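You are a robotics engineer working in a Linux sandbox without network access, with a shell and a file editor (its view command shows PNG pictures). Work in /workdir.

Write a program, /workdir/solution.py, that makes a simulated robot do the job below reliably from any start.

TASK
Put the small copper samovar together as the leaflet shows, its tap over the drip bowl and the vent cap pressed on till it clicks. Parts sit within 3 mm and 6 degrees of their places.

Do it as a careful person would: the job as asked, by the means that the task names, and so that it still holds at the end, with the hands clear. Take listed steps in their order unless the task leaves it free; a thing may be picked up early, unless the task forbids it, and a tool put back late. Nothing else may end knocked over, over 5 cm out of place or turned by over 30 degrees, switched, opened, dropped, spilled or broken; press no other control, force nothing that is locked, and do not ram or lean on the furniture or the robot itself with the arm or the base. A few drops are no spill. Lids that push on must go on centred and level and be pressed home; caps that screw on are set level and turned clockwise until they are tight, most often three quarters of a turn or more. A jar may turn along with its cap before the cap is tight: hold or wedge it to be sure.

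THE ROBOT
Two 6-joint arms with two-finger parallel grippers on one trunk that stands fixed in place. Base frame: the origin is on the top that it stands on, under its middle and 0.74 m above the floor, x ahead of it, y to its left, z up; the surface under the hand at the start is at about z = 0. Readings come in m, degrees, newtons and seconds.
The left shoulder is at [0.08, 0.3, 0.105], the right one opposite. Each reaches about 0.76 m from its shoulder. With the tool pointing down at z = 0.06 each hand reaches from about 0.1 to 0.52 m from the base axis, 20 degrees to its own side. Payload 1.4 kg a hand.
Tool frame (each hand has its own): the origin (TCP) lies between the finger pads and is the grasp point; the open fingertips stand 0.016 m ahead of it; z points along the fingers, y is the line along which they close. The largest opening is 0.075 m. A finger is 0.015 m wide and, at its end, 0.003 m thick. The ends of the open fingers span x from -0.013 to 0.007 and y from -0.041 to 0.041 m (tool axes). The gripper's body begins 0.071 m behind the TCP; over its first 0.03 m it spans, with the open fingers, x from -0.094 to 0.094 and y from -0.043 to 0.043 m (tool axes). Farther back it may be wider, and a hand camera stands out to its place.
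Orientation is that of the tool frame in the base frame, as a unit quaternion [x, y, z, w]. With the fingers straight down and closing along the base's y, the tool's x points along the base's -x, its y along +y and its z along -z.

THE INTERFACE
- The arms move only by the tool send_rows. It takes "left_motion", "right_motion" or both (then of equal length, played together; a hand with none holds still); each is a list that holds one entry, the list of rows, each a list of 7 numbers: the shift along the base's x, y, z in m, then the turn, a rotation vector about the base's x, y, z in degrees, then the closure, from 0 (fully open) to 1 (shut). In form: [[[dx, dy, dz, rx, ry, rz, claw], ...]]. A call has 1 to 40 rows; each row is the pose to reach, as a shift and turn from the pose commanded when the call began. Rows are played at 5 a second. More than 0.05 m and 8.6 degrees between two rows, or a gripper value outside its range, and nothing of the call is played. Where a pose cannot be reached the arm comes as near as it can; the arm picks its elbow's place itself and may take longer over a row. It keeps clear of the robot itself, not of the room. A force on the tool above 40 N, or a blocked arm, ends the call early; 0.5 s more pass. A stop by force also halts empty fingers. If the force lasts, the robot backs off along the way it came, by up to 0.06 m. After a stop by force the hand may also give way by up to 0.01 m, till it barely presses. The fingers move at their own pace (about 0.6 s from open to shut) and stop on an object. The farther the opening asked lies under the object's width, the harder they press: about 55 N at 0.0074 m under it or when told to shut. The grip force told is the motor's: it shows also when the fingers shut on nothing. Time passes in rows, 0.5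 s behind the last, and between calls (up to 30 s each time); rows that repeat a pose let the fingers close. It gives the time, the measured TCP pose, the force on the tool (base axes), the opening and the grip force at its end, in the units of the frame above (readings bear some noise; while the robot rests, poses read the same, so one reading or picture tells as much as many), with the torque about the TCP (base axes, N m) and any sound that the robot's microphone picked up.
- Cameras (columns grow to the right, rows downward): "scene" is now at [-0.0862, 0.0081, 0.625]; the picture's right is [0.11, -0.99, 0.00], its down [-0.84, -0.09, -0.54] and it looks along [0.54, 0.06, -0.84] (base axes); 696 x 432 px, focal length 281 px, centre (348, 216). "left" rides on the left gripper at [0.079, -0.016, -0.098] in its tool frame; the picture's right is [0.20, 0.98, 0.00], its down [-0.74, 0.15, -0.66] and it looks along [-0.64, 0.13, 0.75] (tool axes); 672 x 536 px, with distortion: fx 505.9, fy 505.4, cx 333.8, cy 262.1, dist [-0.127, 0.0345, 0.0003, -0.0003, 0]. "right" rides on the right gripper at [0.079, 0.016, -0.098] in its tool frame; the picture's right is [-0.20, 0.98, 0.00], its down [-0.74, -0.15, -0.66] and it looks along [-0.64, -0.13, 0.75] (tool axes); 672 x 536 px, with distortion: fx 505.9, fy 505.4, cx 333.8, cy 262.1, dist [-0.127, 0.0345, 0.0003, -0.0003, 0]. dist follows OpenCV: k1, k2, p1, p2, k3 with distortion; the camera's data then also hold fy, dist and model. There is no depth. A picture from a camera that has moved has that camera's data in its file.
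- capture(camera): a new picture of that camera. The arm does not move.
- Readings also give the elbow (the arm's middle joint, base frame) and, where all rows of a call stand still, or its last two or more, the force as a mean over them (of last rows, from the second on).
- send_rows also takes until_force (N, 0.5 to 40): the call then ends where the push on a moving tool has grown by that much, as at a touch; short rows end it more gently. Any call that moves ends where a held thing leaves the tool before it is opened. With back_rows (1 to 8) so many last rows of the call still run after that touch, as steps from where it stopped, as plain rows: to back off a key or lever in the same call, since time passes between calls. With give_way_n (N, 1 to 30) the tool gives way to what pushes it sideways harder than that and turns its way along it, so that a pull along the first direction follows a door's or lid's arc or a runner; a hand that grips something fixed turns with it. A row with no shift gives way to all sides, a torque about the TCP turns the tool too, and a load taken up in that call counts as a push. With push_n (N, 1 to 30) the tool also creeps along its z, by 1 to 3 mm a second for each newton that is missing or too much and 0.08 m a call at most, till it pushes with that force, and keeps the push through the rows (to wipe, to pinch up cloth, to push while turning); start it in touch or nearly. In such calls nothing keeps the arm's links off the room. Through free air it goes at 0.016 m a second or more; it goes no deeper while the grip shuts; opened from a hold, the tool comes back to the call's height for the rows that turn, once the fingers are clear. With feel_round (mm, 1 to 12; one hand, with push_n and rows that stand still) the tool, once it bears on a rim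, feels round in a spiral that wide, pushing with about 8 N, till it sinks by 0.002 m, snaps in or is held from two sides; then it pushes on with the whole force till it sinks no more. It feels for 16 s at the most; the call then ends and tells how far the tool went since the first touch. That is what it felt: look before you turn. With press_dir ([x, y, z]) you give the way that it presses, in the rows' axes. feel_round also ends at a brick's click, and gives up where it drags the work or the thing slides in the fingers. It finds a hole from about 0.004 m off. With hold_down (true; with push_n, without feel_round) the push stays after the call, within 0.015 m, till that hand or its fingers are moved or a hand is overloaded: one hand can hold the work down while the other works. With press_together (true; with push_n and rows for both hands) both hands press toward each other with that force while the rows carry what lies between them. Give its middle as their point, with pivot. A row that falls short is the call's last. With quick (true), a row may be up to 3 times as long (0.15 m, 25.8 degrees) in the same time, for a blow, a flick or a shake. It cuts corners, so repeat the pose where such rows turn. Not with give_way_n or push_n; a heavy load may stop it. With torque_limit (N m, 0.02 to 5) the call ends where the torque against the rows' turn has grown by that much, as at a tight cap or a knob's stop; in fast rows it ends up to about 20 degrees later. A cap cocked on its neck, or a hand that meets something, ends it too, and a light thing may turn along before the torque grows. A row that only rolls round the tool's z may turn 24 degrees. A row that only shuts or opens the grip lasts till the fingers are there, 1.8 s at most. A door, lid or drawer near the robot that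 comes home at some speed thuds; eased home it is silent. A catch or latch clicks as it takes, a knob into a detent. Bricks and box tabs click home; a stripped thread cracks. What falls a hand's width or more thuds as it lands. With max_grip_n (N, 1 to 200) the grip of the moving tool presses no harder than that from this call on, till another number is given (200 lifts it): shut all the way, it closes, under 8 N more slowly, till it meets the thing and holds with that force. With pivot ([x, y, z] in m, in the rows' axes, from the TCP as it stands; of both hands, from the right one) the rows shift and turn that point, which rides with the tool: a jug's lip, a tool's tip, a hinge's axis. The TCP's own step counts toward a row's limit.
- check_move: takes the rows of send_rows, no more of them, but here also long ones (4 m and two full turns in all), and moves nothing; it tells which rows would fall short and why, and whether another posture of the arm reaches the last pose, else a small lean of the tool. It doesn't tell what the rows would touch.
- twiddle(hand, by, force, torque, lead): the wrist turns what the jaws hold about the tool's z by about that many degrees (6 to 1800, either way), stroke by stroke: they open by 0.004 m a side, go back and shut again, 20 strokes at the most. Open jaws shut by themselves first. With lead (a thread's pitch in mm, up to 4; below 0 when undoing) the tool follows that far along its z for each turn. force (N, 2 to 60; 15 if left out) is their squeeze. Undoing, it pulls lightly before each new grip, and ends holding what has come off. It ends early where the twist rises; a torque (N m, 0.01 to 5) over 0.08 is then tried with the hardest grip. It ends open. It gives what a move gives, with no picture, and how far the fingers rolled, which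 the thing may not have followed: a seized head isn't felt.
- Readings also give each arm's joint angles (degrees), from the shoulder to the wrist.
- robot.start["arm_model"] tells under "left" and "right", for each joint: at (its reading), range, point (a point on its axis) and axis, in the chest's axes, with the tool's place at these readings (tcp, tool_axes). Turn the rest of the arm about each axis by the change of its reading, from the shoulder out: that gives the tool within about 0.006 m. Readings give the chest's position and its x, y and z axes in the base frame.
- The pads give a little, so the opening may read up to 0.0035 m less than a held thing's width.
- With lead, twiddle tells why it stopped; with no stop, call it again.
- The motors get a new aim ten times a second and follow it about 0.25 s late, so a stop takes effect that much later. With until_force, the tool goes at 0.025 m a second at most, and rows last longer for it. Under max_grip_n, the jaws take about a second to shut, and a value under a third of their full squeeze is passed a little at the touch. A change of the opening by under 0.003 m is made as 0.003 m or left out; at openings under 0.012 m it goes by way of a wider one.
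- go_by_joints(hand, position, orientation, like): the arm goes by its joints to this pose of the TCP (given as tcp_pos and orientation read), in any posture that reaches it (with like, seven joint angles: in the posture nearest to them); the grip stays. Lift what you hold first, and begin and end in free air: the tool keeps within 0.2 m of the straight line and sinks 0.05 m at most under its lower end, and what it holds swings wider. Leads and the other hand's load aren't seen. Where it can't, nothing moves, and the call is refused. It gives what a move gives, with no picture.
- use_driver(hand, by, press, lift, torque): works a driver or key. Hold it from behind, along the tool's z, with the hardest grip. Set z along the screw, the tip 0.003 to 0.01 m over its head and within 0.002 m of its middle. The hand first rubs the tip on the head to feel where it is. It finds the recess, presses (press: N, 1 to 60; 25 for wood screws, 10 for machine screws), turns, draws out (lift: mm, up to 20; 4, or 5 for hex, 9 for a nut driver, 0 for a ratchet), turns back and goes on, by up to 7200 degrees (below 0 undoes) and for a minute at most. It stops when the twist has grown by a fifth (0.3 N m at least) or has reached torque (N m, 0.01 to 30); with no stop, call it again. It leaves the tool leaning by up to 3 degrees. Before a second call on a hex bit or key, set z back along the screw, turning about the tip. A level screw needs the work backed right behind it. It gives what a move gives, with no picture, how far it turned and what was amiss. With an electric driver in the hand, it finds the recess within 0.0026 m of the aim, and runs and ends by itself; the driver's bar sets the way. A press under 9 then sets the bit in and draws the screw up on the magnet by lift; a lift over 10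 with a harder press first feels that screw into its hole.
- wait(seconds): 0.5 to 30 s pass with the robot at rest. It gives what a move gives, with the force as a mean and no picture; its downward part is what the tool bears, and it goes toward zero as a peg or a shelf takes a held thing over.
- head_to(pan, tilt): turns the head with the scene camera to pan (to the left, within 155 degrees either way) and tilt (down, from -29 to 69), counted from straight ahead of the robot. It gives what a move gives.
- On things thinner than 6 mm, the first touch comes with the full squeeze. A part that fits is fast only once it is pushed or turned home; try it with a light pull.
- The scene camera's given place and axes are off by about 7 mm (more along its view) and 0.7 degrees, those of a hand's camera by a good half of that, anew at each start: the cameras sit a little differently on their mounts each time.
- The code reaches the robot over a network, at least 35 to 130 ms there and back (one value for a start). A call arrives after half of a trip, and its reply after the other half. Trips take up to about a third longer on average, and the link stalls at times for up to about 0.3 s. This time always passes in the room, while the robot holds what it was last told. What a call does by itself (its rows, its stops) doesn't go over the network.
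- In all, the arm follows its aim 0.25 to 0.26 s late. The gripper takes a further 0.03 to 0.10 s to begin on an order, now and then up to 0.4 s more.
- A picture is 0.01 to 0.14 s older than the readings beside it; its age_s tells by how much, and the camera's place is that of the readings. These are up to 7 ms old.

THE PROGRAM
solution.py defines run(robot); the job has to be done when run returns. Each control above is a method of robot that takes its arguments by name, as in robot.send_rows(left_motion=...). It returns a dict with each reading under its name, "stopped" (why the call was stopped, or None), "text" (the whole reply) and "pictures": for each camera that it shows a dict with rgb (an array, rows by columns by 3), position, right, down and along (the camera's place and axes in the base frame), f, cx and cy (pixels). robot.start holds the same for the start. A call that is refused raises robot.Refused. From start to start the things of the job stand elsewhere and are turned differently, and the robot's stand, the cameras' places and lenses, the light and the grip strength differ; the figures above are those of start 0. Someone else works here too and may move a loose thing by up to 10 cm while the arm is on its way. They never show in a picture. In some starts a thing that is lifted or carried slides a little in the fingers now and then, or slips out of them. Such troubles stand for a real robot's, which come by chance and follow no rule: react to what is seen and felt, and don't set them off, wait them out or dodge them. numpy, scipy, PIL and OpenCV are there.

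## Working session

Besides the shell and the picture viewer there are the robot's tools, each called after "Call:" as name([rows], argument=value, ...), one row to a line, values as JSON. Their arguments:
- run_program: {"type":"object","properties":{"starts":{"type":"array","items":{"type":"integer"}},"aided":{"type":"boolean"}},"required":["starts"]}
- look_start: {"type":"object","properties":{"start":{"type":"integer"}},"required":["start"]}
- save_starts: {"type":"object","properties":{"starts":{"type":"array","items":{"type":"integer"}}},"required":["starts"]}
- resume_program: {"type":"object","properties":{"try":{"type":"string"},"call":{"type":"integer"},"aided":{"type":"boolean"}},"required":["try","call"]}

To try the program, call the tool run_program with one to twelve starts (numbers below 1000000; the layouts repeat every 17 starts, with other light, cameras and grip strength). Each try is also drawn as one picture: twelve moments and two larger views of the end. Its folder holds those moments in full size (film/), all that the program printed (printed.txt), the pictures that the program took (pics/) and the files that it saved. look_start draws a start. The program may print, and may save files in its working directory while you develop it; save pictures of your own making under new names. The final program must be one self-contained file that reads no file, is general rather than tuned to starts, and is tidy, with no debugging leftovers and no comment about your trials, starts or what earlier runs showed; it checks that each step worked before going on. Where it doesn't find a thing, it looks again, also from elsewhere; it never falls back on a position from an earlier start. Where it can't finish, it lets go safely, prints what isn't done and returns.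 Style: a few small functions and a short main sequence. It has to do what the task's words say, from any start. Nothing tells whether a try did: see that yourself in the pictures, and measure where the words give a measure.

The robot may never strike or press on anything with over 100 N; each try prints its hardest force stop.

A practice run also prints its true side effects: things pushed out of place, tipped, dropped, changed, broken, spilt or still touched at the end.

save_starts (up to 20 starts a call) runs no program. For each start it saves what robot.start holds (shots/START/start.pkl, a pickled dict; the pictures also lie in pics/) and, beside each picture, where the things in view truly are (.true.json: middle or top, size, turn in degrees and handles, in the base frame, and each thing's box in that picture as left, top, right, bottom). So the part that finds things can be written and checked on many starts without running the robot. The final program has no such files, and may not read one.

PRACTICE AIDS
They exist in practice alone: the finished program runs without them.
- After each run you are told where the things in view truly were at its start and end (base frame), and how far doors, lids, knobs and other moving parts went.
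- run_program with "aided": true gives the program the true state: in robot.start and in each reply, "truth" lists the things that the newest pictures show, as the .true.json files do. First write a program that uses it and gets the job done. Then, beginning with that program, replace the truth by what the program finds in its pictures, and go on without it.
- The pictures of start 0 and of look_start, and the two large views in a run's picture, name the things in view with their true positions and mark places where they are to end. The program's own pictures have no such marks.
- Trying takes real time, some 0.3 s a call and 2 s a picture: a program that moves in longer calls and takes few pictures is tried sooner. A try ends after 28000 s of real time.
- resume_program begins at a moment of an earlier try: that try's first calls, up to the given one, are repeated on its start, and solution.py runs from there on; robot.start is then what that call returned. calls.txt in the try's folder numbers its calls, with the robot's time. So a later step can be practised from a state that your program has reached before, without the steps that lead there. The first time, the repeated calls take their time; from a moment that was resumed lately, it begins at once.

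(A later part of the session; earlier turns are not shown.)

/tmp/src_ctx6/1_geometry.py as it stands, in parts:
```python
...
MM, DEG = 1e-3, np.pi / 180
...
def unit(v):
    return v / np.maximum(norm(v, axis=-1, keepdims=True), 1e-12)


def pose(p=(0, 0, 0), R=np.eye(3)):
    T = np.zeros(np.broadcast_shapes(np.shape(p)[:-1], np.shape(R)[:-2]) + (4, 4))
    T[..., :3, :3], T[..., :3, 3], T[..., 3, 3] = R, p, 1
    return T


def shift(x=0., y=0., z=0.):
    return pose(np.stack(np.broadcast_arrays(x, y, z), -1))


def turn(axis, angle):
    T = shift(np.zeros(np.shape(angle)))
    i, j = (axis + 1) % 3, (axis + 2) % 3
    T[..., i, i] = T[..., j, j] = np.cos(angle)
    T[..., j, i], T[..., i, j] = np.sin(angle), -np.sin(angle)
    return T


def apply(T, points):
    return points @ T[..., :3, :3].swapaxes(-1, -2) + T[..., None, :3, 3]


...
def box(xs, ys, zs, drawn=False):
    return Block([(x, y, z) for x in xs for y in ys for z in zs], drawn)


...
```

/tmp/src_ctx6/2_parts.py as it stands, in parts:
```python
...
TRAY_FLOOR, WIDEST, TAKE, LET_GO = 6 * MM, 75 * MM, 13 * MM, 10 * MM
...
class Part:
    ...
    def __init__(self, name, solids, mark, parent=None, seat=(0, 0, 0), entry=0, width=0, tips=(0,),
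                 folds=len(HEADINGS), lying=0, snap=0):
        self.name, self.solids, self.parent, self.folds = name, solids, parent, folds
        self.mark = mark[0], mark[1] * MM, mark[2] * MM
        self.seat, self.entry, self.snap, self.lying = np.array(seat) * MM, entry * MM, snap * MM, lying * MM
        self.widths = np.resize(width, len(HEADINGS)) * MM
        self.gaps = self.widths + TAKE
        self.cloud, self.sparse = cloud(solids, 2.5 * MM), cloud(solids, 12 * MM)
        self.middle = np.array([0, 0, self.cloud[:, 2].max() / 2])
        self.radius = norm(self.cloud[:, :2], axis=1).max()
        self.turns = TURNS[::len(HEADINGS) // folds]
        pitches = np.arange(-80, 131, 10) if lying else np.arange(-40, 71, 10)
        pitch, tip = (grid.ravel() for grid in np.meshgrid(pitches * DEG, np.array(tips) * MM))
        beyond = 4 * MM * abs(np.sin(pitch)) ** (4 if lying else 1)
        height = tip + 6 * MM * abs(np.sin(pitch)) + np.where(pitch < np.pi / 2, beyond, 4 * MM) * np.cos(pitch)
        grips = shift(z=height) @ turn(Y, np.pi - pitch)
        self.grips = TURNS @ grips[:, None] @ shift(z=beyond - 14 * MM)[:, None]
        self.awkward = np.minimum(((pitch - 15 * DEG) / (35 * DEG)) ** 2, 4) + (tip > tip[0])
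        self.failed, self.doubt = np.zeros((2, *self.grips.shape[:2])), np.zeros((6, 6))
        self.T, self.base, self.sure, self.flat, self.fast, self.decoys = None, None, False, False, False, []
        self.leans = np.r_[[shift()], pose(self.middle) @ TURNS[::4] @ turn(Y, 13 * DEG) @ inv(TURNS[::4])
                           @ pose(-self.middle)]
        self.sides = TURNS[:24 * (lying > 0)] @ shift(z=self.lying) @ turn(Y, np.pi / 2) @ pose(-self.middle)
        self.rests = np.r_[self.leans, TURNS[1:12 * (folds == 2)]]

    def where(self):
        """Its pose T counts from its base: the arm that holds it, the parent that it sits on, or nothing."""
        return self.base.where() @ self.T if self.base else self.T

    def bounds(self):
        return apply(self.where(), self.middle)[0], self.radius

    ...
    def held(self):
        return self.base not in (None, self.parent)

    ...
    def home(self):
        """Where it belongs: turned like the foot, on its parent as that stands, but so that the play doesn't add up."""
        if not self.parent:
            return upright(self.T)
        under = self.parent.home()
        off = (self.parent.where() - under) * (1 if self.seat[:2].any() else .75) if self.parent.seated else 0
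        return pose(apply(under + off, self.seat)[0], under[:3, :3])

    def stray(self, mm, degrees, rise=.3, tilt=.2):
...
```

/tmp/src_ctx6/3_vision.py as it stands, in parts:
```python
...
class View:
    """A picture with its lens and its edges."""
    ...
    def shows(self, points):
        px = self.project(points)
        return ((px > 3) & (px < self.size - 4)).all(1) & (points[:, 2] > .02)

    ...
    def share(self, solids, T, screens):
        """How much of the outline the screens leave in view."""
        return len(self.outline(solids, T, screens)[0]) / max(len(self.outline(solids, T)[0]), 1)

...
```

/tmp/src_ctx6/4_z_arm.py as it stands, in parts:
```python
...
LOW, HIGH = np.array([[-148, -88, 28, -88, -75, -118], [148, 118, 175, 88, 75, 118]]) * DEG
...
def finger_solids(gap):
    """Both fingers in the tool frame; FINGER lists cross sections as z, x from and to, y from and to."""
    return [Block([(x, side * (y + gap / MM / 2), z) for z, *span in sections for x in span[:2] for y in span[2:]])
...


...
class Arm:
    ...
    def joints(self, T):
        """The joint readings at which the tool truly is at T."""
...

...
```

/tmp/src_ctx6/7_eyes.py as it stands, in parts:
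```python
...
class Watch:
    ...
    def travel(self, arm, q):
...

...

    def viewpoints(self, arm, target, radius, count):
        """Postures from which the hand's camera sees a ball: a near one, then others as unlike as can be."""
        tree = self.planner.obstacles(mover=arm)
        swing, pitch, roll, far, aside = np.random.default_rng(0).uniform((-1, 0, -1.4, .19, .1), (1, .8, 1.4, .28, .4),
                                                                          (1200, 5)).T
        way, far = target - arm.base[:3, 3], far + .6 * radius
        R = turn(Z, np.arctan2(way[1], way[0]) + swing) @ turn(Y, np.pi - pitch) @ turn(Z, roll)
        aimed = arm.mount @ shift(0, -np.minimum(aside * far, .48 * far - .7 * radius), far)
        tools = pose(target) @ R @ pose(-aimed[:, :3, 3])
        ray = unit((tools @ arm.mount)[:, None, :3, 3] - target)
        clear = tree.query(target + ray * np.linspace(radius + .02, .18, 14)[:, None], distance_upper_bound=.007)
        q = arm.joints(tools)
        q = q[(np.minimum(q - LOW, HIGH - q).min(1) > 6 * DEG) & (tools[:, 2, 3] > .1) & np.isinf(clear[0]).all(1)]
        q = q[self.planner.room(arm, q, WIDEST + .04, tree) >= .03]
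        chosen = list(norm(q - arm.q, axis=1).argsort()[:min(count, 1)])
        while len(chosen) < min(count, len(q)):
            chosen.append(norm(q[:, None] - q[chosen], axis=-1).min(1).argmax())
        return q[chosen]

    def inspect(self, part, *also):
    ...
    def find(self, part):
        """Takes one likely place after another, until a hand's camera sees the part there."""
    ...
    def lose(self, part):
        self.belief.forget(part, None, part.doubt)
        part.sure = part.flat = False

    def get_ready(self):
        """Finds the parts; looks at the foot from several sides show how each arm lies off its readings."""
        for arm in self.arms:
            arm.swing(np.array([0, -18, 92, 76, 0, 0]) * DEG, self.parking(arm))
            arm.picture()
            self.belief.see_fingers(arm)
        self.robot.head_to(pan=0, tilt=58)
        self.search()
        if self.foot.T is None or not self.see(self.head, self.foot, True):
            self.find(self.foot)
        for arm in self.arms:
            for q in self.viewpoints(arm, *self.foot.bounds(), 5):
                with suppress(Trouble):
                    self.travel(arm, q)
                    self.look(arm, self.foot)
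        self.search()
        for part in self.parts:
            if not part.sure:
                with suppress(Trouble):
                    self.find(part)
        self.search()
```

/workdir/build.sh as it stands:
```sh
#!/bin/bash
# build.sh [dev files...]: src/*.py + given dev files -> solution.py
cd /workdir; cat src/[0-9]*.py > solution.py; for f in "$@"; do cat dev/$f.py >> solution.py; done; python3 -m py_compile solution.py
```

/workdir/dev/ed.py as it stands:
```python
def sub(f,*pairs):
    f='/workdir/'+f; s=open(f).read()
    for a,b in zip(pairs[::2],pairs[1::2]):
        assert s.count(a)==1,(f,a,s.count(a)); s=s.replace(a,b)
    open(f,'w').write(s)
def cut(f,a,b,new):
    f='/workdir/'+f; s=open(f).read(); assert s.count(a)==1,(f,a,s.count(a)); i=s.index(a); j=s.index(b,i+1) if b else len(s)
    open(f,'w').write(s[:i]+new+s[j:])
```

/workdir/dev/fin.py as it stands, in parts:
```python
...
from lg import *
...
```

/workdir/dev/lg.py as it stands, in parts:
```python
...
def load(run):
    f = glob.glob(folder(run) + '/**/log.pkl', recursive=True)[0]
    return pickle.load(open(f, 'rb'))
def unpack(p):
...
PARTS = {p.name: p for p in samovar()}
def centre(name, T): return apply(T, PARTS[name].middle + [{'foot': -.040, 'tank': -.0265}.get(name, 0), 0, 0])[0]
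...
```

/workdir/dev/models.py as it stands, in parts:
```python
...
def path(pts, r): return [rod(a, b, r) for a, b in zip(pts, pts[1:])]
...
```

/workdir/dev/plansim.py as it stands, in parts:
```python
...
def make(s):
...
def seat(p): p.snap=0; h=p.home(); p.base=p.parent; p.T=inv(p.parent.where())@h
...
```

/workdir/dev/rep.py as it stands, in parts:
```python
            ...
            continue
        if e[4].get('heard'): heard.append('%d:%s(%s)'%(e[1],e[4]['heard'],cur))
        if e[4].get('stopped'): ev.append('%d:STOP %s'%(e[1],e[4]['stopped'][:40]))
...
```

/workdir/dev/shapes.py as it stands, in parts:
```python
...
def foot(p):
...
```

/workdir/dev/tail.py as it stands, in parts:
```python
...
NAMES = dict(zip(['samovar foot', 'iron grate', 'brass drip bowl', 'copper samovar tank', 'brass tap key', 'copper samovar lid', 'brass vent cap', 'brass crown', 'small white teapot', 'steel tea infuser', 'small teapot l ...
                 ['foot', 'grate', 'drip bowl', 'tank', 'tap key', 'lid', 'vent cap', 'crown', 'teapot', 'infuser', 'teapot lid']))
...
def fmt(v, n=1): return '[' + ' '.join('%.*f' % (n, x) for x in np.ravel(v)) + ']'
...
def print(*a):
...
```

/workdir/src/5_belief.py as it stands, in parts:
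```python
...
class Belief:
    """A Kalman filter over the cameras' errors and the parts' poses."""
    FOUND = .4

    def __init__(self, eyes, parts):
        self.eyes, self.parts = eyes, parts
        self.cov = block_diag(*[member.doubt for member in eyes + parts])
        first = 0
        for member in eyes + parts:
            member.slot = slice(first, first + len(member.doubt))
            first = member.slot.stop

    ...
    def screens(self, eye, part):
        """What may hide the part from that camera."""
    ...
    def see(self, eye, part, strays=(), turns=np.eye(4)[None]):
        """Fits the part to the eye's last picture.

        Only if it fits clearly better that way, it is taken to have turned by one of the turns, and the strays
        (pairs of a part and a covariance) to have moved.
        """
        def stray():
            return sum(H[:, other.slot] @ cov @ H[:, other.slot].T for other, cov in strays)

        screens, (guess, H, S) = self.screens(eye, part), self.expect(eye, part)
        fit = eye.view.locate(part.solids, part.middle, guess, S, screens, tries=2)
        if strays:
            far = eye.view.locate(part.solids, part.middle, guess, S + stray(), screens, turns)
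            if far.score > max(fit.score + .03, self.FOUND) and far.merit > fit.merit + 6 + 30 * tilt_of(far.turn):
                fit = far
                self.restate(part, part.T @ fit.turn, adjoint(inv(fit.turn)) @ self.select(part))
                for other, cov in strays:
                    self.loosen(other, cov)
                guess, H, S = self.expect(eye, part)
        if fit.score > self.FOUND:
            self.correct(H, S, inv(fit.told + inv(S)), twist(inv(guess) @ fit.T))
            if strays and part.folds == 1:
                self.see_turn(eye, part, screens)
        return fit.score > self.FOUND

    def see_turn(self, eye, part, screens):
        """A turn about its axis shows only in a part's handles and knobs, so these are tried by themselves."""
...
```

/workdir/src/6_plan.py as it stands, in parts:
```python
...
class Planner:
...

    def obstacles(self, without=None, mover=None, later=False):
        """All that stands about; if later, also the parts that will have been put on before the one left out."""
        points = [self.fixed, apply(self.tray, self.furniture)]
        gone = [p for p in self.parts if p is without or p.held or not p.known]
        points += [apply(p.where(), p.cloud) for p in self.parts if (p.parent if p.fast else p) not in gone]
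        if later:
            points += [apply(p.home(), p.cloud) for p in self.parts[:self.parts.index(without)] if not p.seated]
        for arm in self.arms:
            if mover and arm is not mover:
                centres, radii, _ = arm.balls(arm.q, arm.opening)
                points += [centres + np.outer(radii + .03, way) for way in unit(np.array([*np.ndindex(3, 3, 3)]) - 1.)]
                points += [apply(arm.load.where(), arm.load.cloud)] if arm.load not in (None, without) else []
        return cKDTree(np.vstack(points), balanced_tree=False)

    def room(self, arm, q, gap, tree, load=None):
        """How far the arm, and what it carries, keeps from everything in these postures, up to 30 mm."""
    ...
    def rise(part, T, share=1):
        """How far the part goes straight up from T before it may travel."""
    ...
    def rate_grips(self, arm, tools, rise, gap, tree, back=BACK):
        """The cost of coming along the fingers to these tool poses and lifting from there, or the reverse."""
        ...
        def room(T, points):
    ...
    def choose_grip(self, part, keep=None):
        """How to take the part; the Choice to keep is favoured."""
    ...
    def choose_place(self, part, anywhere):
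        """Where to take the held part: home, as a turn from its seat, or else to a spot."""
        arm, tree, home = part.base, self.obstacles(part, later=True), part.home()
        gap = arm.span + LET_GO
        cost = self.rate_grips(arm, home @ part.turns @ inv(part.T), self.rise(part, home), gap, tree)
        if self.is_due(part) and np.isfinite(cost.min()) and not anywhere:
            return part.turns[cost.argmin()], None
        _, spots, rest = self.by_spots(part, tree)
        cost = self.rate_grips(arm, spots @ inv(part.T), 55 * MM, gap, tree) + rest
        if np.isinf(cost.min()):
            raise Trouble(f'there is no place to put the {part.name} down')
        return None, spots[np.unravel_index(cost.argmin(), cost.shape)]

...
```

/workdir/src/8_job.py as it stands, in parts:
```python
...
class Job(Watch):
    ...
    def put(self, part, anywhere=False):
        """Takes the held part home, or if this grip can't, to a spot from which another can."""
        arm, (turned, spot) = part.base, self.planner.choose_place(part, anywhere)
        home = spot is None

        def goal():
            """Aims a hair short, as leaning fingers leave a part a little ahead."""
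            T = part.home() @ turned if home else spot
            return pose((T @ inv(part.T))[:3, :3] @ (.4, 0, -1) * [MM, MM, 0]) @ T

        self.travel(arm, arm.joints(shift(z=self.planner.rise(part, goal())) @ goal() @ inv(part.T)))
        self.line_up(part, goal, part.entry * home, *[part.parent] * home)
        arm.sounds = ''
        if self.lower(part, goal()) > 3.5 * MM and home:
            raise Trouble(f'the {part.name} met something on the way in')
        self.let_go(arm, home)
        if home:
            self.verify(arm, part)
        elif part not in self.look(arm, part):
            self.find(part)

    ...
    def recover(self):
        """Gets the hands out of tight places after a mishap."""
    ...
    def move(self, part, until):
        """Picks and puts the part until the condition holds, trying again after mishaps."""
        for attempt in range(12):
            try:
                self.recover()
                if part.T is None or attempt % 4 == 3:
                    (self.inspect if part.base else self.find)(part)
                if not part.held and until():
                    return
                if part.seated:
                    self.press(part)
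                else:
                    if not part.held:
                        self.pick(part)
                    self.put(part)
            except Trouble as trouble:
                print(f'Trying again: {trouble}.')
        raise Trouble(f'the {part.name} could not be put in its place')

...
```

```bash
cd /workdir; export OMP_NUM_THREADS=1; python3 dev/rep.py 025 | cut -c1-330; python3 dev/fin.py 025; python3 dev/lg.py 025_start44 all 108 134 | grep -v "print\|>put\|facing" | cut -c1-170 | head -50
```

```text
025_start40 L6 calls 350 regrips {} 234:snap(vent cap) 
     350:The samovar is put together.
025_start41 L7 calls 403 regrips {'drip bowl': 2, 'teapot': 2} 259:snap(vent cap) | OFF infuser[-3 1 0] y0 t0 teapot lid[-3 1 0] y0 t0
     32:[lid moved 71 during None] 83:STOP stopped in row 5 (left hand): the held t 83:Trying again: stopped in row 5 (left hand): the held thing l 403:The samovar is put together.
025_start44 L10 calls 134 regrips {} | OFF tank[67 207 -34] y-9 t0 tap key[244 -76 -72] y-37 t0 lid[60 -140 -118] y0 t0 vent cap[57 71 -127] y0 t0 crown[111 -271 -142] y0 t0 teapot[-55 -215 -170] y0 t0 infuser[-266 35 -202] y0 t0 teapot lid[-54 -327 -232] y0 t17
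     118:Trying again: there is no place to put the vent cap down. 118:Trying again: there is no place to put the vent cap down. 118:Trying again: there is no place to put the vent cap down. 118:Trying again: there is no place to put the vent cap down. 118:Trying again: there is no place to put the vent cap down. 118:Trying agai
025_start46 L12 calls 461 regrips {'infuser': 2, 'teapot lid': 2} 284:snap(vent cap) 
     461:The samovar is put together.
025_start53 L2 calls 407 regrips {'teapot': 2} 266:snap(vent cap) | OFF tap key[-1 0 0] y-3 t0 teapot lid[3 1 0] y0 t0
     407:The samovar is put together.
025_start67 L16 calls 513 regrips {'tap key': 2, 'vent cap': 2} 385:snap(vent cap) 
     78:[drip bowl moved 81 during drip bowl] 126:[tap key moved 4 during tap key] 513:The samovar is put together.
025_start40 | foot y+0 | tank +0,+1 y+0 | key +0,+1 y-1 | lid +1,-1 y-1 | cap +1,-1 | crow +0,+1 | teap +0,+1 y-2 | infu +0,+2 | lid +0,+1
025_start41 | foot y+0 | tank -1,+0 y+0 | key +0,+0 y+1 | lid +1,+0 y-1 | cap +1,-1 | crow -1,+0 | teap -2,+0 y+0 | infu -3,+1 | lid -3,+1
025_start46 | foot y+0 | tank +0,+0 y+1 | key +1,-1 y+0 | lid +2,+0 y+0 | cap +2,+0 | crow +0,-1 | teap +0,-2 y+0 | infu +0,-2 | lid +0,-2
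025_start53 | foot y+0 | tank +0,+0 y+1 | key +0,+0 y-3 | lid +1,+1 y+0 | cap +1,+2 | crow +1,+0 | teap +1,-1 y+0 | infu +2,+0 | lid +3,+1
025_start67 | foot y+0 | tank +0,+0 y+0 | key +1,+0 y+0 | lid +2,+0 y+0 | cap +2,+0 | crow +1,+1 | teap +1,+1 y-1 | infu +0,+1 | lid +0,+2
108  play l tool [438.6 140.1 90.1] lag [-0.2 1.5 1.6] [0.3 -0.6 0.3] F [-1.6 0.3 -0.1] open 28.1 
109  see l tap key  ok 0.57 inn [-1.5 0.2 -0.3] [-0 -0 0]  e-t [1.0 0.8 -0.4] tilt 0/0 yaw 142/-37
109  see l vent cap  ok 0.72/0.72 inn [-1.2 0.7 2.2] [-0 -1 -0]  e-t [1.4 0.6 -0.4] tilt 0/0
110  play l tool [442.4 136.6 53.2] lag [-2.8 2.9 2.9] [0.3 0.0 0.4] F [-1.8 -0.3 2.3] open 28.1 
111  see l tap key  ok 0.54 inn [-0.8 -0.6 -0.1] [-0 -0 -0]  e-t [1.0 0.7 -0.4] tilt 0/0 yaw 142/-37
111  see l vent cap  ok 0.65/0.65 inn [-1.5 0.7 1.7] [-0 -0 -0]  e-t [1.1 0.9 -0.4] tilt 0/0
112  play l tool [447.9 133.1 32.1] lag [-2.6 2.1 2.6] [0.0 0.2 0.4] F [-0.1 0.3 2.4] open 28.1 
113  play l tool [450.7 132.8 24.3] lag [-0.9 1.8 2.5] [0.0 0.2 0.5] F [-0.7 1.0 3.3] open 28.1 
114  play l tool [448.4 132.9 22.3] lag [-1.4 1.6 0.3] [0.2 0.4 0.4] F [3.5 -2.2 0.8] open 28.1 
115  play l tool [449.1 133.1 22.8] lag [-1.3 1.5 -1.4] [0.2 0.3 0.4] F [-2.5 0.7 -2.3] open 28.1 
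116  play l tool [448.9 132.3 23.2] lag [-1.5 0.7 -1.0] [0.2 0.2 0.3] F [3.7 -0.8 0.6] open 14.0 
116 >take left
117  play l tool [451.7 130.6 75.5] lag [1.3 -1.0 -3.1] [0.1 -0.2 0.2] F [-0.3 0.1 -3.1] open 14.0 load [453.5 129.5 58.0] tilt 0.4
118  see l tap key  ok 0.56 inn [-0.7 1.7 1.0] [0 0 0]  e-t [2.0 0.0 -0.3] tilt 0/0 yaw 142/-37
118  see l vent cap HELD ok 0.59/0.59 inn [0.7 -0.4 0.9] [-0 0 -0]  e-t [2.8 -0.3 0.2] tilt 0/0
118 >inspect vent cap
118 >inspect vent cap
118 >inspect vent cap
119  play l tool [450.5 132.3 72.1] lag [-1.5 0.2 -0.8] [0.3 0.4 0.2] F [5.1 -2.7 2.2] open 14.0 load [452.9 130.9 55.4] tilt 0.2
119 >lower vent cap
120  play l tool [450.4 132.0 67.9] lag [-1.6 -0.1 0.0] [0.3 0.4 0.2] F [4.3 -2.4 2.5] open 14.0 load [452.7 130.6 51.2] tilt 0.2
121  play l tool [450.0 132.7 62.2] lag [-2.1 0.5 -0.7] [0.4 0.5 0.3] F [3.0 -0.8 0.7] open 14.0 load [452.3 131.4 45.5] tilt 0.3
122  play l tool [451.0 132.5 58.3] lag [-1.5 0.6 0.3] [0.2 0.3 0.3] F [2.9 -1.1 2.3] open 14.0 load [453.4 131.1 41.5] tilt 0.1
123  play l tool [450.9 132.7 54.1] lag [-1.3 0.9 1.1] [0.2 0.3 0.3] F [3.4 -0.3 1.2] open 14.0 load [453.2 131.3 37.3] tilt 0.1
124  play l tool [450.5 132.8 48.9] lag [-1.5 1.2 0.9] [0.2 0.2 0.3] F [2.8 -1.5 1.7] open 14.0 load [452.9 131.4 32.1] tilt 0.1
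125  play l tool [449.9 132.4 44.0] lag [-2.1 1.2 1.1] [0.2 0.3 0.2] F [0.8 0.4 1.2] open 14.0 load [452.2 131.1 27.3] tilt 0.1
126  play l tool [450.2 132.5 39.9] lag [-2.1 1.3 1.9] [0.2 0.2 0.2] F [-3.5 1.7 0.7] open 14.0 load [452.6 131.2 23.1] tilt 0.0
127  play l tool [450.7 131.7 35.6] lag [-1.8 0.7 2.6] [0.1 0.1 0.2] F [0.2 1.2 2.1] open 14.0 load [453.1 130.4 18.8] tilt 0.2
128  play l tool [449.7 131.9 30.4] lag [-2.7 0.5 2.5] [0.2 0.2 0.2] F [0.8 1.4 1.7] open 14.0 load [452.1 130.5 13.7] tilt 0.0
129  play l tool [451.3 132.1 25.6] lag [-1.6 0.4 2.6] [0.1 0.1 0.3] F [-0.4 0.4 2.9] open 14.0 load [453.7 130.7 8.8] tilt 0.2
130  play l tool [449.8 132.3 21.1] lag [-2.5 0.5 3.2] [0.2 0.2 0.2] F [-1.9 1.5 5.6] open 14.0 load [452.2 130.9 4.4] tilt 0.0
130 <lower 0.004381573125602712
130 >let_go left
131  play l tool [450.0 132.3 21.8] lag [-2.3 0.5 3.9] [0.2 0.2 0.2] F [0.4 0.3 -0.7] open 25.4 
132  play l tool [444.5 136.4 79.7] lag [1.9 -1.1 -1.6] [0.1 0.1 0.4] F [-0.3 -0.6 -2.9] open 25.4 
134  play l tool [117.5 658.3 239.1] lag [-1.9 2.9 -1.6] [0.3 0.3 -0.4] F [0.7 -0.5 -3.5] open 25.4 
```

View /workdir/start0/pics/000_scene.png

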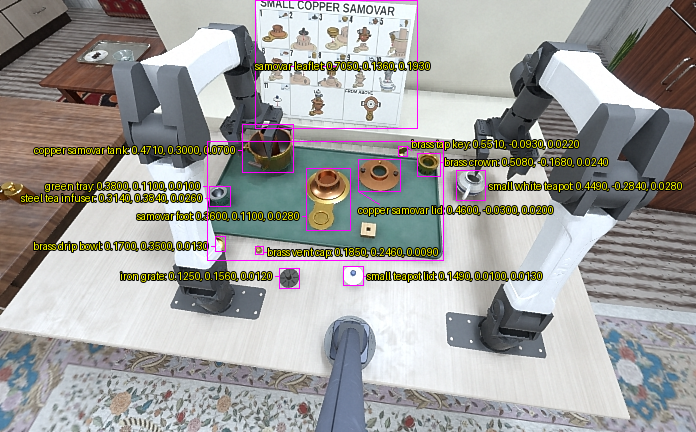

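```bash
cd /workdir; ls start0 start0/pics; cat start0/pics/000_scene.json | head -c 600
```

```text
start0:
pics

start0/pics:
000_left.json
000_left.png
000_right.json
000_right.png
000_scene.json
000_scene.png
{"position": [-0.0862, 0.0081, 0.625], "right": [0.1086, -0.9941, 0.0], "down": [-0.8354, -0.0912, -0.5419], "along": [0.5387, 0.0588, -0.8404], "f": 280.8, "cx": 348.0, "cy": 216.0, "age_s": 0.035}
```

```bash
cd /workdir; export OMP_NUM_THREADS=1; cat > dev/st.py <<'E'
from lg import *
OFF={'foot':-.040,'tank':-.0262}
def axis(n,t): return np.array(t['centre'][:2])-OFF.get(n,0)*np.array([np.cos((t['yaw']+90)*DEG),np.sin((t['yaw']+90)*DEG)])
for d in sorted(sum([glob.glob('/workdir/runs/%s*'%a) for a in sys.argv[1:]],[])):
    L=load(d); last={}; out=[]
    for e in L:
        n=e[3]
        if e[0]=='call':
            for t in e[4].get('truth') or []: last[NAMES.get(t['name'],t['name'])]=t
            continue
        if e[2]=='>put': cur=n['part']
        if e[2]=='<line_up': P=n['poses']
        if e[2]=='<lower': Q=n['poses']
        if e[2]=='<verify' and cur in ('crown','teapot','infuser','teapot lid'):
            par=PARTS[cur].parent.name; V=n['poses']; x=lambda a,b,D:(D[a][0,3]-D[b][0,3])/MM; t=lambda a,b:(axis(a,last[a])-axis(b,last[b]))[0]/MM
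            out.append('%s par%+.1f/%+.0f low%+.1f ver%+.1f/%+.0f'%(cur[-3:],x(par,'foot',P),t(par,'foot'),x(cur,par,Q),x(cur,par,V),t(cur,par)))
    if out: print(d.split('/')[-1][4:],*out[-4:],sep=' | ')
E
python3 dev/st.py 021 025
```

```text
start34 | own par-0.5/-1 low+0.5 ver+0.3/-1 | pot par-0.5/+0 low+0.1 ver+0.4/-1 | ser par-0.1/-1 low+0.3 ver+0.1/+0 | lid par-0.1/-1 low+0.3 ver+0.0/+1
start35 | own par+0.2/+0 low+1.0 ver+0.2/+1 | pot par+0.3/+1 low+0.4 ver+0.8/+1 | ser par+1.4/+2 low+0.6 ver+0.7/+1 | lid par+2.3/+3 low-0.8 ver+0.5/+0
start38 | own par+0.4/+1 low-0.6 ver-0.1/-0 | pot par+0.7/+1 low+0.7 ver+0.6/+1 | ser par+1.5/+2 low-0.1 ver+0.3/+0 | lid par+2.1/+2 low+0.6 ver+0.5/+1
start39 | own par+0.2/+0 low+0.1 ver-0.0/+1 | pot par+0.3/+1 low-0.1 ver+0.4/+0 | ser par+0.6/+1 low-1.5 ver+0.2/+0 | lid par+0.5/+1 low+0.5 ver+0.3/+1
start40 | own par-0.4/+0 low-0.5 ver-0.0/-0 | pot par-0.2/+0 low-0.3 ver-0.2/+0 | ser par-0.3/+0 low-0.7 ver-0.0/+0 | lid par-0.5/+0 low-0.2 ver+0.2/+0
start41 | own par-0.9/-1 low+0.1 ver+0.2/-0 | pot par-0.9/-1 low-0.2 ver+0.0/-1 | ser par-1.4/-2 low-0.0 ver-0.5/-1 | lid par-2.2/-3 low-0.5 ver-0.1/+0
start46 | own par-0.6/+0 low-0.0 ver-0.2/+1 | pot par-1.0/+0 low+0.5 ver+0.3/+0 | ser par-0.4/+0 low+0.4 ver+0.0/+0 | lid par-0.5/+0 low-0.5 ver-0.1/+0
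start53 | own par-0.1/+0 low+0.2 ver+0.1/+1 | pot par+0.2/+1 low-0.7 ver+0.7/+0 | ser par+0.8/+1 low+1.1 ver+0.3/+1 | lid par+1.5/+2 low-0.3 ver+0.1/+1
start67 | own par-0.0/+0 low-0.2 ver-0.5/+1 | pot par-0.6/+1 low+0.6 ver+0.8/+0 | ser par+0.0/+1 low-0.4 ver-0.2/-1 | lid par-0.4/+0 low-0.6 ver-0.3/+0
```

```bash
cd /workdir; python3 - <<'E'
import sys; sys.path.insert(0,'dev')
from ed import *
sub('src/2_parts.py',
'''        """Where it belongs: turned like the foot, on its parent as that stands, but so that the play doesn't add up."""
''','''        """Where it belongs: on its parent as that now stands, and turned like the foot."""
''',
'''        off = (self.parent.where() - under) * (1 if self.seat[:2].any() else .75) if self.parent.seated else 0
        return pose(apply(under + off, self.seat)[0], under[:3, :3])
''','''        return pose(apply(self.parent.where() if self.parent.seated else under, self.seat)[0], under[:3, :3])
''')
cut('src/8_job.py','        def goal():','        self.travel(arm, arm.joints(shift(z=self.planner.rise(part, goal()))','''        def goal():
            """Leaning fingers leave a part a hair ahead, and the play of the stack must not add up."""
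            T = part.home() @ turned if home else spot
            inward = np.clip(.6 * (self.foot.T - T)[:3, 3], -.8 * MM, .8 * MM) * (home and not part.seat[:2].any())
            return pose((inward + (T @ inv(part.T))[:3, :3] @ (.3 * MM, 0, -MM)) * (1, 1, 0)) @ T

''')
sub('src/6_plan.py','self.rate_grips(arm, spots @ inv(part.T), 55 * MM, gap, tree)','self.rate_grips(arm, shift(z=4 * MM) @ spots @ inv(part.T), 51 * MM, gap, tree)',
'''    def obstacles(self, without=None, mover=None, later=False):
        """All that stands about; if later, also the parts that will have been put on before the one left out."""
''','''    def obstacles(self, without=None, later=False, mover=None, berth=.03):
        """All that stands about; if later, also the parts that will have been put on before the one left out.

        For a moving arm, the other one counts too, with a berth round it.
        """
''','np.outer(radii + .03, way)','np.outer(radii + berth, way)')
sub('src/7_eyes.py','''        tree = self.planner.obstacles(mover=arm)
''','''        tree, screens = self.planner.obstacles(mover=arm), self.planner.obstacles(mover=arm, berth=0)
''','clear = tree.query(','clear = screens.query(')
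E
cat > /tmp/t5.py <<'E'
import sys; sys.path.insert(0,'/workdir/dev')
from plansim import *
for s,k in ((10,6),(0,4),(3,7),(12,9),(5,2),(7,10)):
    job=make(s); pl=job.planner; p=job.parts[k]
    c=pl.choose_grip(p); a=job.arms[c.hand]; g=p.grips[c.grip,c.heading]
    a.q=a.joints(shift(z=pl.rise(p,p.T))@p.T@g); p.T=inv(g); p.base=a; a.load=p; a.gap=a.opening=a.span=p.widths[c.heading]
    o=job.arms[1-c.hand]; n1=len(job.viewpoints(o,*p.bounds(),500)); at=p.where()[:3,3]
    a.q=a.joints(shift(z=p.entry+.013)@p.home()@p.grips[8 if not p.lying else 11,0])
    print(s,p.name,a.name,fmt(at/MM,0),n1,'over home',len(job.viewpoints(o,*p.bounds(),500)))
E
OMP_NUM_THREADS=1 python3 /tmp/t5.py
```

```text
10 vent cap left [450 131 60] 1 over home 0
0 tap key right [551 -93 60] 0 over home 0
3 crown right [481 -454 60] 0 over home 0
12 infuser left [152 286 60] 12 over home 0
5 drip bowl left [269 297 60] 3 over home 8
7 teapot lid right [325 -230 60] 4 over home 0
```

```bash
cd /workdir; cat > /tmp/t5.py <<'E'
import sys; sys.path.insert(0,'/workdir/dev')
from plansim import *
def vp(self, arm, target, radius, extra):
        tree, screens = self.planner.obstacles(mover=arm), self.planner.obstacles(mover=arm, berth=0)
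        swing, pitch, roll, far, aside = np.random.default_rng(0).uniform((-1, 0, -1.4, .19, .1), (1, .8+extra[1], 1.4, .28, .4),(1200, 5)).T
        way, far = target - arm.base[:3, 3], far + .6 * radius+extra[0]
        R = turn(Z, np.arctan2(way[1], way[0]) + swing) @ turn(Y, np.pi - pitch) @ turn(Z, roll)
        aimed = arm.mount @ shift(0, -np.minimum(aside * far, .48 * far - .7 * radius), far)
        tools = pose(target) @ R @ pose(-aimed[:, :3, 3])
        ray = unit((tools @ arm.mount)[:, None, :3, 3] - target)
        clear = screens.query(target + ray * np.linspace(radius + .02, .18, 14)[:, None], distance_upper_bound=.007)
        q = arm.joints(tools)
        a=(np.minimum(q - LOW, HIGH - q).min(1) > 6 * DEG) & (tools[:, 2, 3] > .1); b=np.isinf(clear[0]).all(1); c=self.planner.room(arm, q, WIDEST + .04, tree) >= .03
        return '%d/%d/%d/%d'%(a.sum(),(a&b).sum(),(a&c).sum(),(a&b&c).sum())
for s,k in ((10,6),(0,4),(3,7),(12,9),(5,2),(7,10),(4,6)):
    job=make(s); pl=job.planner; p=job.parts[k]
    for o in job.parts[1:k]: 
        if o.T is not None: seat(o)
    c=pl.choose_grip(p); a=job.arms[c.hand]; g=p.grips[c.grip,c.heading]
    a.q=a.joints(shift(z=pl.rise(p,p.T))@p.T@g); p.T=inv(g); p.base=a; a.load=p; a.gap=a.opening=a.span=p.widths[c.heading]
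    o=job.arms[1-c.hand]; E=((0,0),(.08,0),(.08,.4)); n1=[vp(job,o,*p.bounds(),e) for e in E]
    h,sp=pl.choose_place(p,False)
    if h is not None: a.q=a.joints(shift(z=p.entry+.013)@p.home()@h@g)
    print(s,p.name,a.name,n1,'over home',[vp(job,o,*p.bounds(),e) for e in E])
E
OMP_NUM_THREADS=1 python3 /tmp/t5.py
```

```text
10 vent cap left ['358/129/0/0', '341/106/153/62', '491/154/189/80'] over home ['306/284/28/27', '173/165/146/140', '409/306/336/255']
0 tap key right ['186/106/1/1', '217/120/53/47', '435/324/52/49'] over home ['473/139/0/0', '95/31/0/0', '110/55/0/0']
3 crown right ['0/0/0/0', '0/0/0/0', '60/59/0/0'] over home ['0/0/0/0', '0/0/0/0', '60/59/0/0']
12 infuser left ['295/264/12/12', '282/267/130/129', '484/451/177/177'] over home ['295/264/12/12', '282/267/130/129', '484/451/177/177']
5 drip bowl left ['199/137/3/3', '238/157/113/81', '430/369/228/207'] over home ['831/302/8/8', '497/233/127/75', '455/251/105/66']
7 teapot lid left ['627/429/0/0', '60/49/0/0', '54/42/0/0'] over home ['39/37/1/1', '2/2/1/1', '174/174/126/126']
4 vent cap left ['210/128/0/0', '0/0/0/0', '0/0/0/0'] over home ['300/268/29/28', '173/157/141/130', '407/276/317/222']
```

```bash
cd /workdir; python3 - <<'E'
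import sys; sys.path.insert(0,'dev')
from ed import *
cut('src/7_eyes.py','    def viewpoints(self','        chosen = list(norm','''    def viewpoints(self, arm, target, radius, count):
        """Postures from which the hand's camera sees a ball: a near one, then others as unlike as can be.

        Close views from above are taken if there are enough of them.
        """
        tree, screens = self.planner.obstacles(mover=arm), self.planner.obstacles(mover=arm, berth=0)
        draws = np.random.default_rng(0).uniform((-1, 0, -1.4, .19, .1), (1, 1.2, 1.4, .37, .4), (3600, 5))
        swing, pitch, roll, far, aside = draws.T
        way, close, far = target - arm.base[:3, 3], (far < .28) & (pitch < .8), far + .6 * radius
        R = turn(Z, np.arctan2(way[1], way[0]) + swing) @ turn(Y, np.pi - pitch) @ turn(Z, roll)
        aimed = arm.mount @ shift(0, -np.minimum(aside * far, .48 * far - .7 * radius), far)
        tools = pose(target) @ R @ pose(-aimed[:, :3, 3])
        ray = unit((tools @ arm.mount)[:, None, :3, 3] - target)
        clear = screens.query(target + ray * np.linspace(radius + .02, .18, 14)[:, None], distance_upper_bound=.007)
        q = arm.joints(tools)
        good = (np.minimum(q - LOW, HIGH - q).min(1) > 6 * DEG) & (tools[:, 2, 3] > .1) & np.isinf(clear[0]).all(1)
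        good[good] = self.planner.room(arm, q[good], WIDEST + .04, tree) >= .03
        q = q[good & close if (good & close).sum() >= 15 else good]
''')
E
cat > /tmp/t6.py <<'E'
import sys; sys.path.insert(0,'/workdir/dev')
from plansim import *
job=make(3)
for a in job.arms:
    t=time.time(); print([len(job.viewpoints(a,*p.bounds(),20)) for p in job.parts if p.T is not None], len(job.viewpoints(a,np.array([2.,0,0]),.05,2)), time.time()-t)
E
OMP_NUM_THREADS=1 python3 /tmp/t6.py;  OMP_NUM_THREADS=1 python3 dev/lg.py 025_start41 all 78 100 | grep -v "facing" | cut -c1-150 | head -40
```

```text
[20, 20, 20, 20, 16, 20, 20, 11, 20, 20] 0 2.71699595451355
[20, 20, 20, 20, 20, 20, 20, 20, 20, 20] 0 4.840027570724487
78  play l tool [376.0 360.3 51.9] lag [-2.0 -1.5 0.5] [-0.3 0.3 -0.7] F [-0.5 1.5 2.1] open 66.7 
79  see l drip bowl  ok 0.78/0.78 inn [-0.2 0.3 0.1] [0 -0 -0]  e-t [1.3 2.2 -0.4] tilt 0/0
80  play l tool [385.5 362.9 33.0] lag [-0.9 -2.0 0.9] [-0.5 0.1 -0.3] F [-1.1 -0.3 3.0] open 66.7 
81  play l tool [387.5 364.1 24.8] lag [-0.5 -1.9 0.5] [-0.5 0.1 -0.1] F [-1.2 -0.5 2.2] open 66.7 
82  play l tool [387.8 364.1 24.5] lag [-0.2 -1.9 0.2] [-0.4 0.1 -0.2] F [-4.5 -1.3 1.7] open 53.5 
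82 >take left
83 STOPPED stopped in row 5 (left hand): the held thing left the tool; the commanded pose is now the measured one
83  play l tool [389.5 364.9 77.9] lag [0.0 0.0 0.0] [-0.0 0.0 0.0] F [1.2 -0.6 0.0] open 0.0 load [393.2 365.9 53.4] tilt 0.5
83 print {'text': 'Trying again: stopped in row 5 (left hand): the held thing left the tool; the commanded pose is now the measured one.'}
83 >find drip bowl
83 >search None
84  play l tool [123.7 649.3 238.8] lag [-0.4 1.9 1.6] [0.5 -0.0 0.6] F [0.3 1.6 0.9] open 0.0 
85  see s foot  ok 0.62/0.64 inn [-0.1 0.0 -0.0] [0 0 -0]  e-t [2.0 1.9 -0.2] tilt 0/0 yaw 0/0
85  see s grate  ok 0.53 inn [-0.1 0.1 0.2] [-0 0 0]  e-t [2.7 1.6 -1.0] tilt 0/0
85  see s tank  ok 0.49 inn [-0.1 0.1 -0.1] [-0 -0 -0]  e-t [0.8 2.2 -0.3] tilt 0/0 yaw -102/-102
85  see s lid  FAIL 0.02 inn [-0.0 -0.0 0.0] [-0 -0 -0]  e-t [73.3 9.3 -0.6] tilt 0/0 yaw 0/-2
85  see s crown  FAIL 0.39 inn [0.6 -0.5 -0.0] [-0 -0 -0]  e-t [2.6 1.9 -0.1] tilt 0/0
85  see s teapot  ok 0.51 inn [-0.3 -0.2 -0.3] [0 -0 0]  e-t [2.2 -0.1 -0.2] tilt 0/0 yaw 97/97
85  see s infuser  ok 0.64 inn [0.0 0.0 -0.0] [0 0 -0]  e-t [0.9 1.9 -0.9] tilt 0/0
85  see s teapot lid  ok 0.69 inn [-0.2 0.0 0.3] [-0 -0 -0]  e-t [2.2 1.1 -0.4] tilt 0/0
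85 >inspect drip bowl
86  play l tool [293.8 410.7 175.8] lag [-0.2 2.7 -0.7] [0.3 0.2 0.6] F [3.9 4.3 1.3] open 0.0 
87  see l drip bowl  ok 0.71/0.19 inn [13.0 5.3 0.5] [-0 -0 -0] MAKEOUT e-t [3.3 0.3 -1.2] tilt 0/0
87  see l drip bowl  ok 0.71/0.71 inn [0.1 -0.0 -0.1] [-0 -0 -0]  e-t [3.4 0.3 -1.3] tilt 0/0
87 >pick drip bowl
88  play l tool [367.3 342.8 85.3] lag [-1.6 -0.8 -0.9] [-0.3 0.3 -0.4] F [3.0 0.9 1.9] open 66.7 
89  see l drip bowl  ok 0.79/0.79 inn [-1.2 2.3 0.2] [0 -0 0]  e-t [2.0 1.5 -0.3] tilt 0/0
90  play l tool [377.3 354.0 52.3] lag [-1.5 -0.5 -0.2] [-0.5 0.2 0.5] F [-2.3 -0.8 1.7] open 66.7 
91  see l drip bowl  ok 0.77/0.77 inn [-0.8 0.9 -0.1] [0 -0 -0]  e-t [1.8 1.8 -0.3] tilt 0/0
92  play l tool [382.7 358.2 33.7] lag [-0.7 -1.0 0.8] [-0.4 0.0 0.6] F [-0.7 -1.1 1.8] open 66.7 
93  play l tool [384.2 361.3 25.5] lag [-0.3 -0.4 1.1] [-0.3 -0.0 0.5] F [0.5 -0.8 2.5] open 66.7 
94  play l tool [384.8 361.3 25.4] lag [0.3 -0.4 1.0] [-0.1 -0.1 0.3] F [-2.4 -1.7 1.7] open 54.5 
94 >take left
95  play l tool [385.1 361.5 82.5] lag [0.6 -0.2 -1.8] [-0.2 -0.2 0.4] F [-0.2 -0.4 -4.1] open 54.5 load [387.4 363.8 57.2] tilt 0.2
96  see l drip bowl HELD ok 0.70/0.70 inn [0.5 0.5 0.0] [0 -0 0]  e-t [1.6 3.3 -0.1] tilt 1/0
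96 >put drip bowl
97  play l tool [290.2 17.4 86.0] lag [-0.9 2.8 0.6] [0.3 -0.1 0.6] F [-4.1 4.8 -2.3] open 54.5 load [292.7 15.0 60.6] tilt 0.3
97 >line_up drip bowl
98  see l foot  ok 0.62/0.62 inn [-0.9 -0.4 -0.5] [-0 0 -0]  e-t [2.0 1.8 -0.2] tilt 0/0 yaw 0/0
98  see l drip bowl HELD ok 0.68/0.68 inn [-0.1 -0.0 0.0] [-0 0 0]  e-t [1.9 1.5 -0.3] tilt 0/1
```

```bash
cd /workdir; export OMP_NUM_THREADS=1; cat > dev/fl.py <<'E'
from lg import *
for d in sorted(sum([glob.glob('/workdir/runs/%s*'%a) for a in sys.argv[1:]],[])):
    if not glob.glob(d+'/**/log.pkl',recursive=True): continue
    L=load(d); out=[]; V={}; last={}; moved=[]; held=set()
    for e in L:
        if e[0]=='call':
            for c,p in e[4]['pictures'].items(): V[c]=p
            for t in e[4].get('truth') or []:
                k=NAMES.get(t['name'],t['name'])
                if k in last and k not in held and norm(np.subtract(t['centre'],last[k]))>.015: moved.append('%d:%s(%s)'%(e[1],k,cur))
                last[k]=t['centre']
            continue
        n=e[3]
        if e[2][0]=='>': cur=e[2][1:]+' '+str(n['part'])
        if e[2]=='>pick': now=n['part']
        if e[2]=='>take': held.add(now)
        if e[2]=='see' and not n['ok'] and not n['held'] and not n['seated'] and n['moved']!='MAKEOUT' and n['fit'][0]<.25:
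            part=PARTS[n['part']]; v=View(unpack(V[n['eye']])); screens=[(PARTS[s].solids if s!='hand' else finger_solids(n['opening'])+[box((-95, 28), (-90, 90), (-72, -90))],T) for s,T in n['screens']]
            sh=v.share(part.solids,n['guess'],screens); iv=v.shows(apply(n['guess'],part.sparse)).mean()
            if sh>.7: out.append('%d%s:%s %.2f sh%.1f v%.1f e%.0f'%(e[1],n['eye'][0],n['part'][-5:],n['fit'][0],sh,iv,norm(centre(n['part'],n['where'])-n['truth']['centre'])/MM if n['truth'] else -1))
    print(d.split('/')[-1][4:],'MOVED',*moved,'||',' | '.join(out[:9]),len(out))
E
python3 dev/fl.py 020 021 024 025 | cut -c1-420
```

```text
start31 MOVED ||  0
start33 MOVED 16:infuser(search None) || 25r:p key 0.11 sh1.0 v1.0 e10 | 34r:p key 0.09 sh1.0 v1.0 e7 | 37s:fuser 0.21 sh1.0 v1.0 e23 | 53s:fuser 0.02 sh1.0 v1.0 e28 4
start34 MOVED ||  0
start35 MOVED || 64l:t cap 0.00 sh1.0 v0.5 e14 | 71l:t cap 0.00 sh1.0 v0.5 e14 2
start36 MOVED || 24r:t cap 0.20 sh1.0 v1.0 e5 | 26r:t cap 0.22 sh1.0 v0.8 e3 | 50r:t cap 0.20 sh1.0 v1.0 e3 | 91l:t cap 0.25 sh1.0 v1.0 e2 | 133l:t cap 0.20 sh1.0 v1.0 e2 | 138l:t cap 0.23 sh1.0 v1.0 e2 | 203r:t cap 0.22 sh1.0 v1.0 e2 | 220r:t cap 0.21 sh1.0 v1.0 e2 | 224r:t cap 0.20 sh1.0 v1.0 e2 15
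start38 MOVED ||  0
start39 MOVED ||  0
start50 MOVED || 25r:fuser 0.22 sh1.0 v1.0 e8 | 25r:p key 0.23 sh1.0 v1.0 e9 | 30r:p key 0.15 sh1.0 v1.0 e7 | 34r:fuser 0.17 sh1.0 v1.0 e6 4
start40 MOVED ||  0
start41 MOVED 32:lid(search None) || 33r:lid 0.01 sh1.0 v0.6 e72 | 36s:lid 0.02 sh1.0 v1.0 e72 | 42l:lid 0.03 sh0.9 v0.8 e74 | 49s:lid 0.02 sh1.0 v1.0 e73 | 61l:lid 0.01 sh0.8 v1.0 e74 | 63l:lid 0.02 sh0.8 v1.0 e74 | 75l:lid 0.02 sh0.8 v1.0 e74 | 85s:lid 0.02 sh1.0 v1.0 e74 | 98l:lid 0.07 sh0.9 v1.0 e74 16
start44 MOVED ||  0
start46 MOVED ||  0
start53 MOVED ||  0
start67 MOVED 78:drip bowl(pick drip bowl) || 79l: bowl 0.01 sh1.0 v1.0 e81 | 81l: bowl 0.01 sh1.0 v1.0 e81 | 83l: bowl 0.02 sh1.0 v1.0 e81 3
```

```bash
cd /workdir; python3 - <<'E'
import sys; sys.path.insert(0,'dev')
from ed import *
sub('src/5_belief.py','    FOUND = .4\n','    FOUND, GONE = .4, .25\n',
'''            if strays and part.folds == 1:
                self.see_turn(eye, part, screens)
''','''            part.missed = False
            if strays and part.folds == 1:
                self.see_turn(eye, part, screens)
        elif fit.score < self.GONE and eye.view.share(part.solids, guess, screens) > .7:
            part.missed = True
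''')
sub('src/2_parts.py','''        self.T, self.base, self.sure, self.flat, self.fast, self.decoys = None, None, False, False, False, []
''','''        self.T, self.base, self.decoys = None, None, []
        self.sure = self.missed = self.flat = self.fast = False
''')
sub('src/7_eyes.py','part.sure = part.flat = False','part.sure = part.missed = part.flat = False',
'''    def get_ready(self):''','''    def keep_track(self):
        """Finds the loose parts that a picture did not show where they should be, so that no arm runs into them."""
        for part in self.parts[1:]:
            if part.missed and not part.base and not any(arm.load for arm in self.arms):
                with suppress(Trouble):
                    self.find(part)

    def get_ready(self):''')
sub('src/8_job.py','''                self.recover()
                if part.T is None or''','''                self.recover()
                self.keep_track()
                if part.T is None or''')
E
export OMP_NUM_THREADS=1;  python3 dev/lg.py 025_start67 all 118 131 | grep -v "facing" | grep "key\|play" | cut -c1-150 | head -40
```

```text
118  play l tool [113.7 662.8 243.7] lag [0.7 2.3 0.4] [0.4 0.3 0.3] F [-0.8 -6.1 -5.2] open 64.5 
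120  play r tool [480.2 54.3 90.5] lag [-1.7 -3.4 -0.6] [-0.5 0.6 -0.6] F [-8.4 -5.2 -1.5] open 19.1 
121  see r tap key  ok 0.63/0.63 inn [0.1 0.8 0.2] [-0 0 1]  e-t [1.3 1.7 -0.7] tilt 0/0 yaw 158/158
122  play r tool [493.1 81.5 63.7] lag [-0.7 -3.1 0.4] [-0.6 0.3 -0.1] F [-9.2 -7.7 -2.0] open 19.1 
123  see r tap key  ok 0.67/0.67 inn [1.1 0.3 0.4] [-0 0 0]  e-t [1.4 2.3 -0.7] tilt 0/0 yaw 158/158
124  play r tool [496.2 94.7 47.5] lag [-1.8 -2.0 0.6] [-0.5 0.4 0.6] F [-7.7 -7.1 -0.6] open 19.1 
125  play r tool [499.7 98.3 41.0] lag [-1.3 -2.2 0.5] [-0.3 0.3 0.3] F [-0.2 -0.1 2.2] open 19.1 
126  play r tool [501.9 100.5 41.9] lag [0.9 0.0 1.6] [0.3 -0.3 0.2] F [-4.8 -5.0 -0.7] open 5.0 
127  play r tool [502.7 101.2 96.8] lag [1.6 0.7 2.1] [0.4 -0.5 0.2] F [-10.1 -8.7 -4.0] open 5.0 load [505.0 106.4 60.5] tilt 0.5
128  see r tap key HELD ok 0.59/0.60 inn [0.6 -3.7 2.3] [-1 -0 -0]  e-t [0.8 1.9 -1.1] tilt 1/1 yaw 158/158
128 >put tap key
129  play r tool [158.3 149.4 90.5] lag [0.4 -1.9 -3.7] [-1.2 -0.0 0.2] F [1.3 6.7 0.9] open 5.0 load [160.1 156.3 56.4] tilt 1.2
129 >line_up tap key
130  see r tap key HELD ok 0.64/0.64 inn [-0.2 -0.6 -0.0] [0 1 -1]  e-t [-0.4 1.6 -1.0] tilt 1/1 yaw 165/165
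131  play r tool [156.6 150.5 50.3] lag [-0.8 -2.8 -0.3] [-1.0 -0.2 0.2] F [0.3 -0.8 2.6] open 5.0 load [158.7 158.4 16.4] tilt 0.3
```

```bash
cd /workdir; export OMP_NUM_THREADS=1; cat > dev/sl.py <<'E'
from lg import *
for d in sorted(sum([glob.glob('/workdir/runs/%s*'%a) for a in sys.argv[1:]],[])):
    if not glob.glob(d+'/**/log.pkl',recursive=True): continue
    L=load(d)
    for i,e in enumerate(L):
        if e[0]=='call' and 'left the tool' in (e[4].get('stopped') or ''):
            tags=[x for x in L[:i] if x[0]=='note' and x[2][0]=='>']; cur=[x[3]['part'] for x in tags if x[2]=='>pick'][-1]
            pl=[x for x in L[i:] if x[0]=='note' and x[2]=='play'][0][3]
            after=[t for x in L[i:] if x[0]=='call' for t in x[4].get('truth') or [] if NAMES.get(t['name'])==cur]
            print(d.split('/')[-1],e[1],cur,'since take',e[1]-[x[1] for x in tags if x[2]=='>take'][-1],tags[-1][2],e[4]['stopped'][:18],'load at',fmt(pl['load'][:3,3]/MM,0) if pl['load'] is not None else None,[(t['centre'],t['tilt']) for t in after[:2]])
E
python3 dev/sl.py 01 02 2>&1 | cut -c1-250
```

```text
021_start35 655 crown since take 1 >take stopped in row 5 ( load at [405 220 57] [([0.392, 0.21, 0.024], 0), ([0.392, 0.21, 0.024], 0)]
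021_start35 671 crown since take 3 >put stopped in row 6 ( load at [410 126 202] [([0.402, 0.148, 0.024], 0), ([0.402, 0.148, 0.024], 0)]
025_start41 83 drip bowl since take 1 >take stopped in row 5 ( load at [393 366 53] [([0.385, 0.362, 0.013], 0), ([0.385, 0.362, 0.013], 0)]
```

```bash
cd /workdir; ./build.sh tail; rm -rf /tmp/src_ctx6; cp -r src /tmp/src_ctx6
```

```text
(no output)
```

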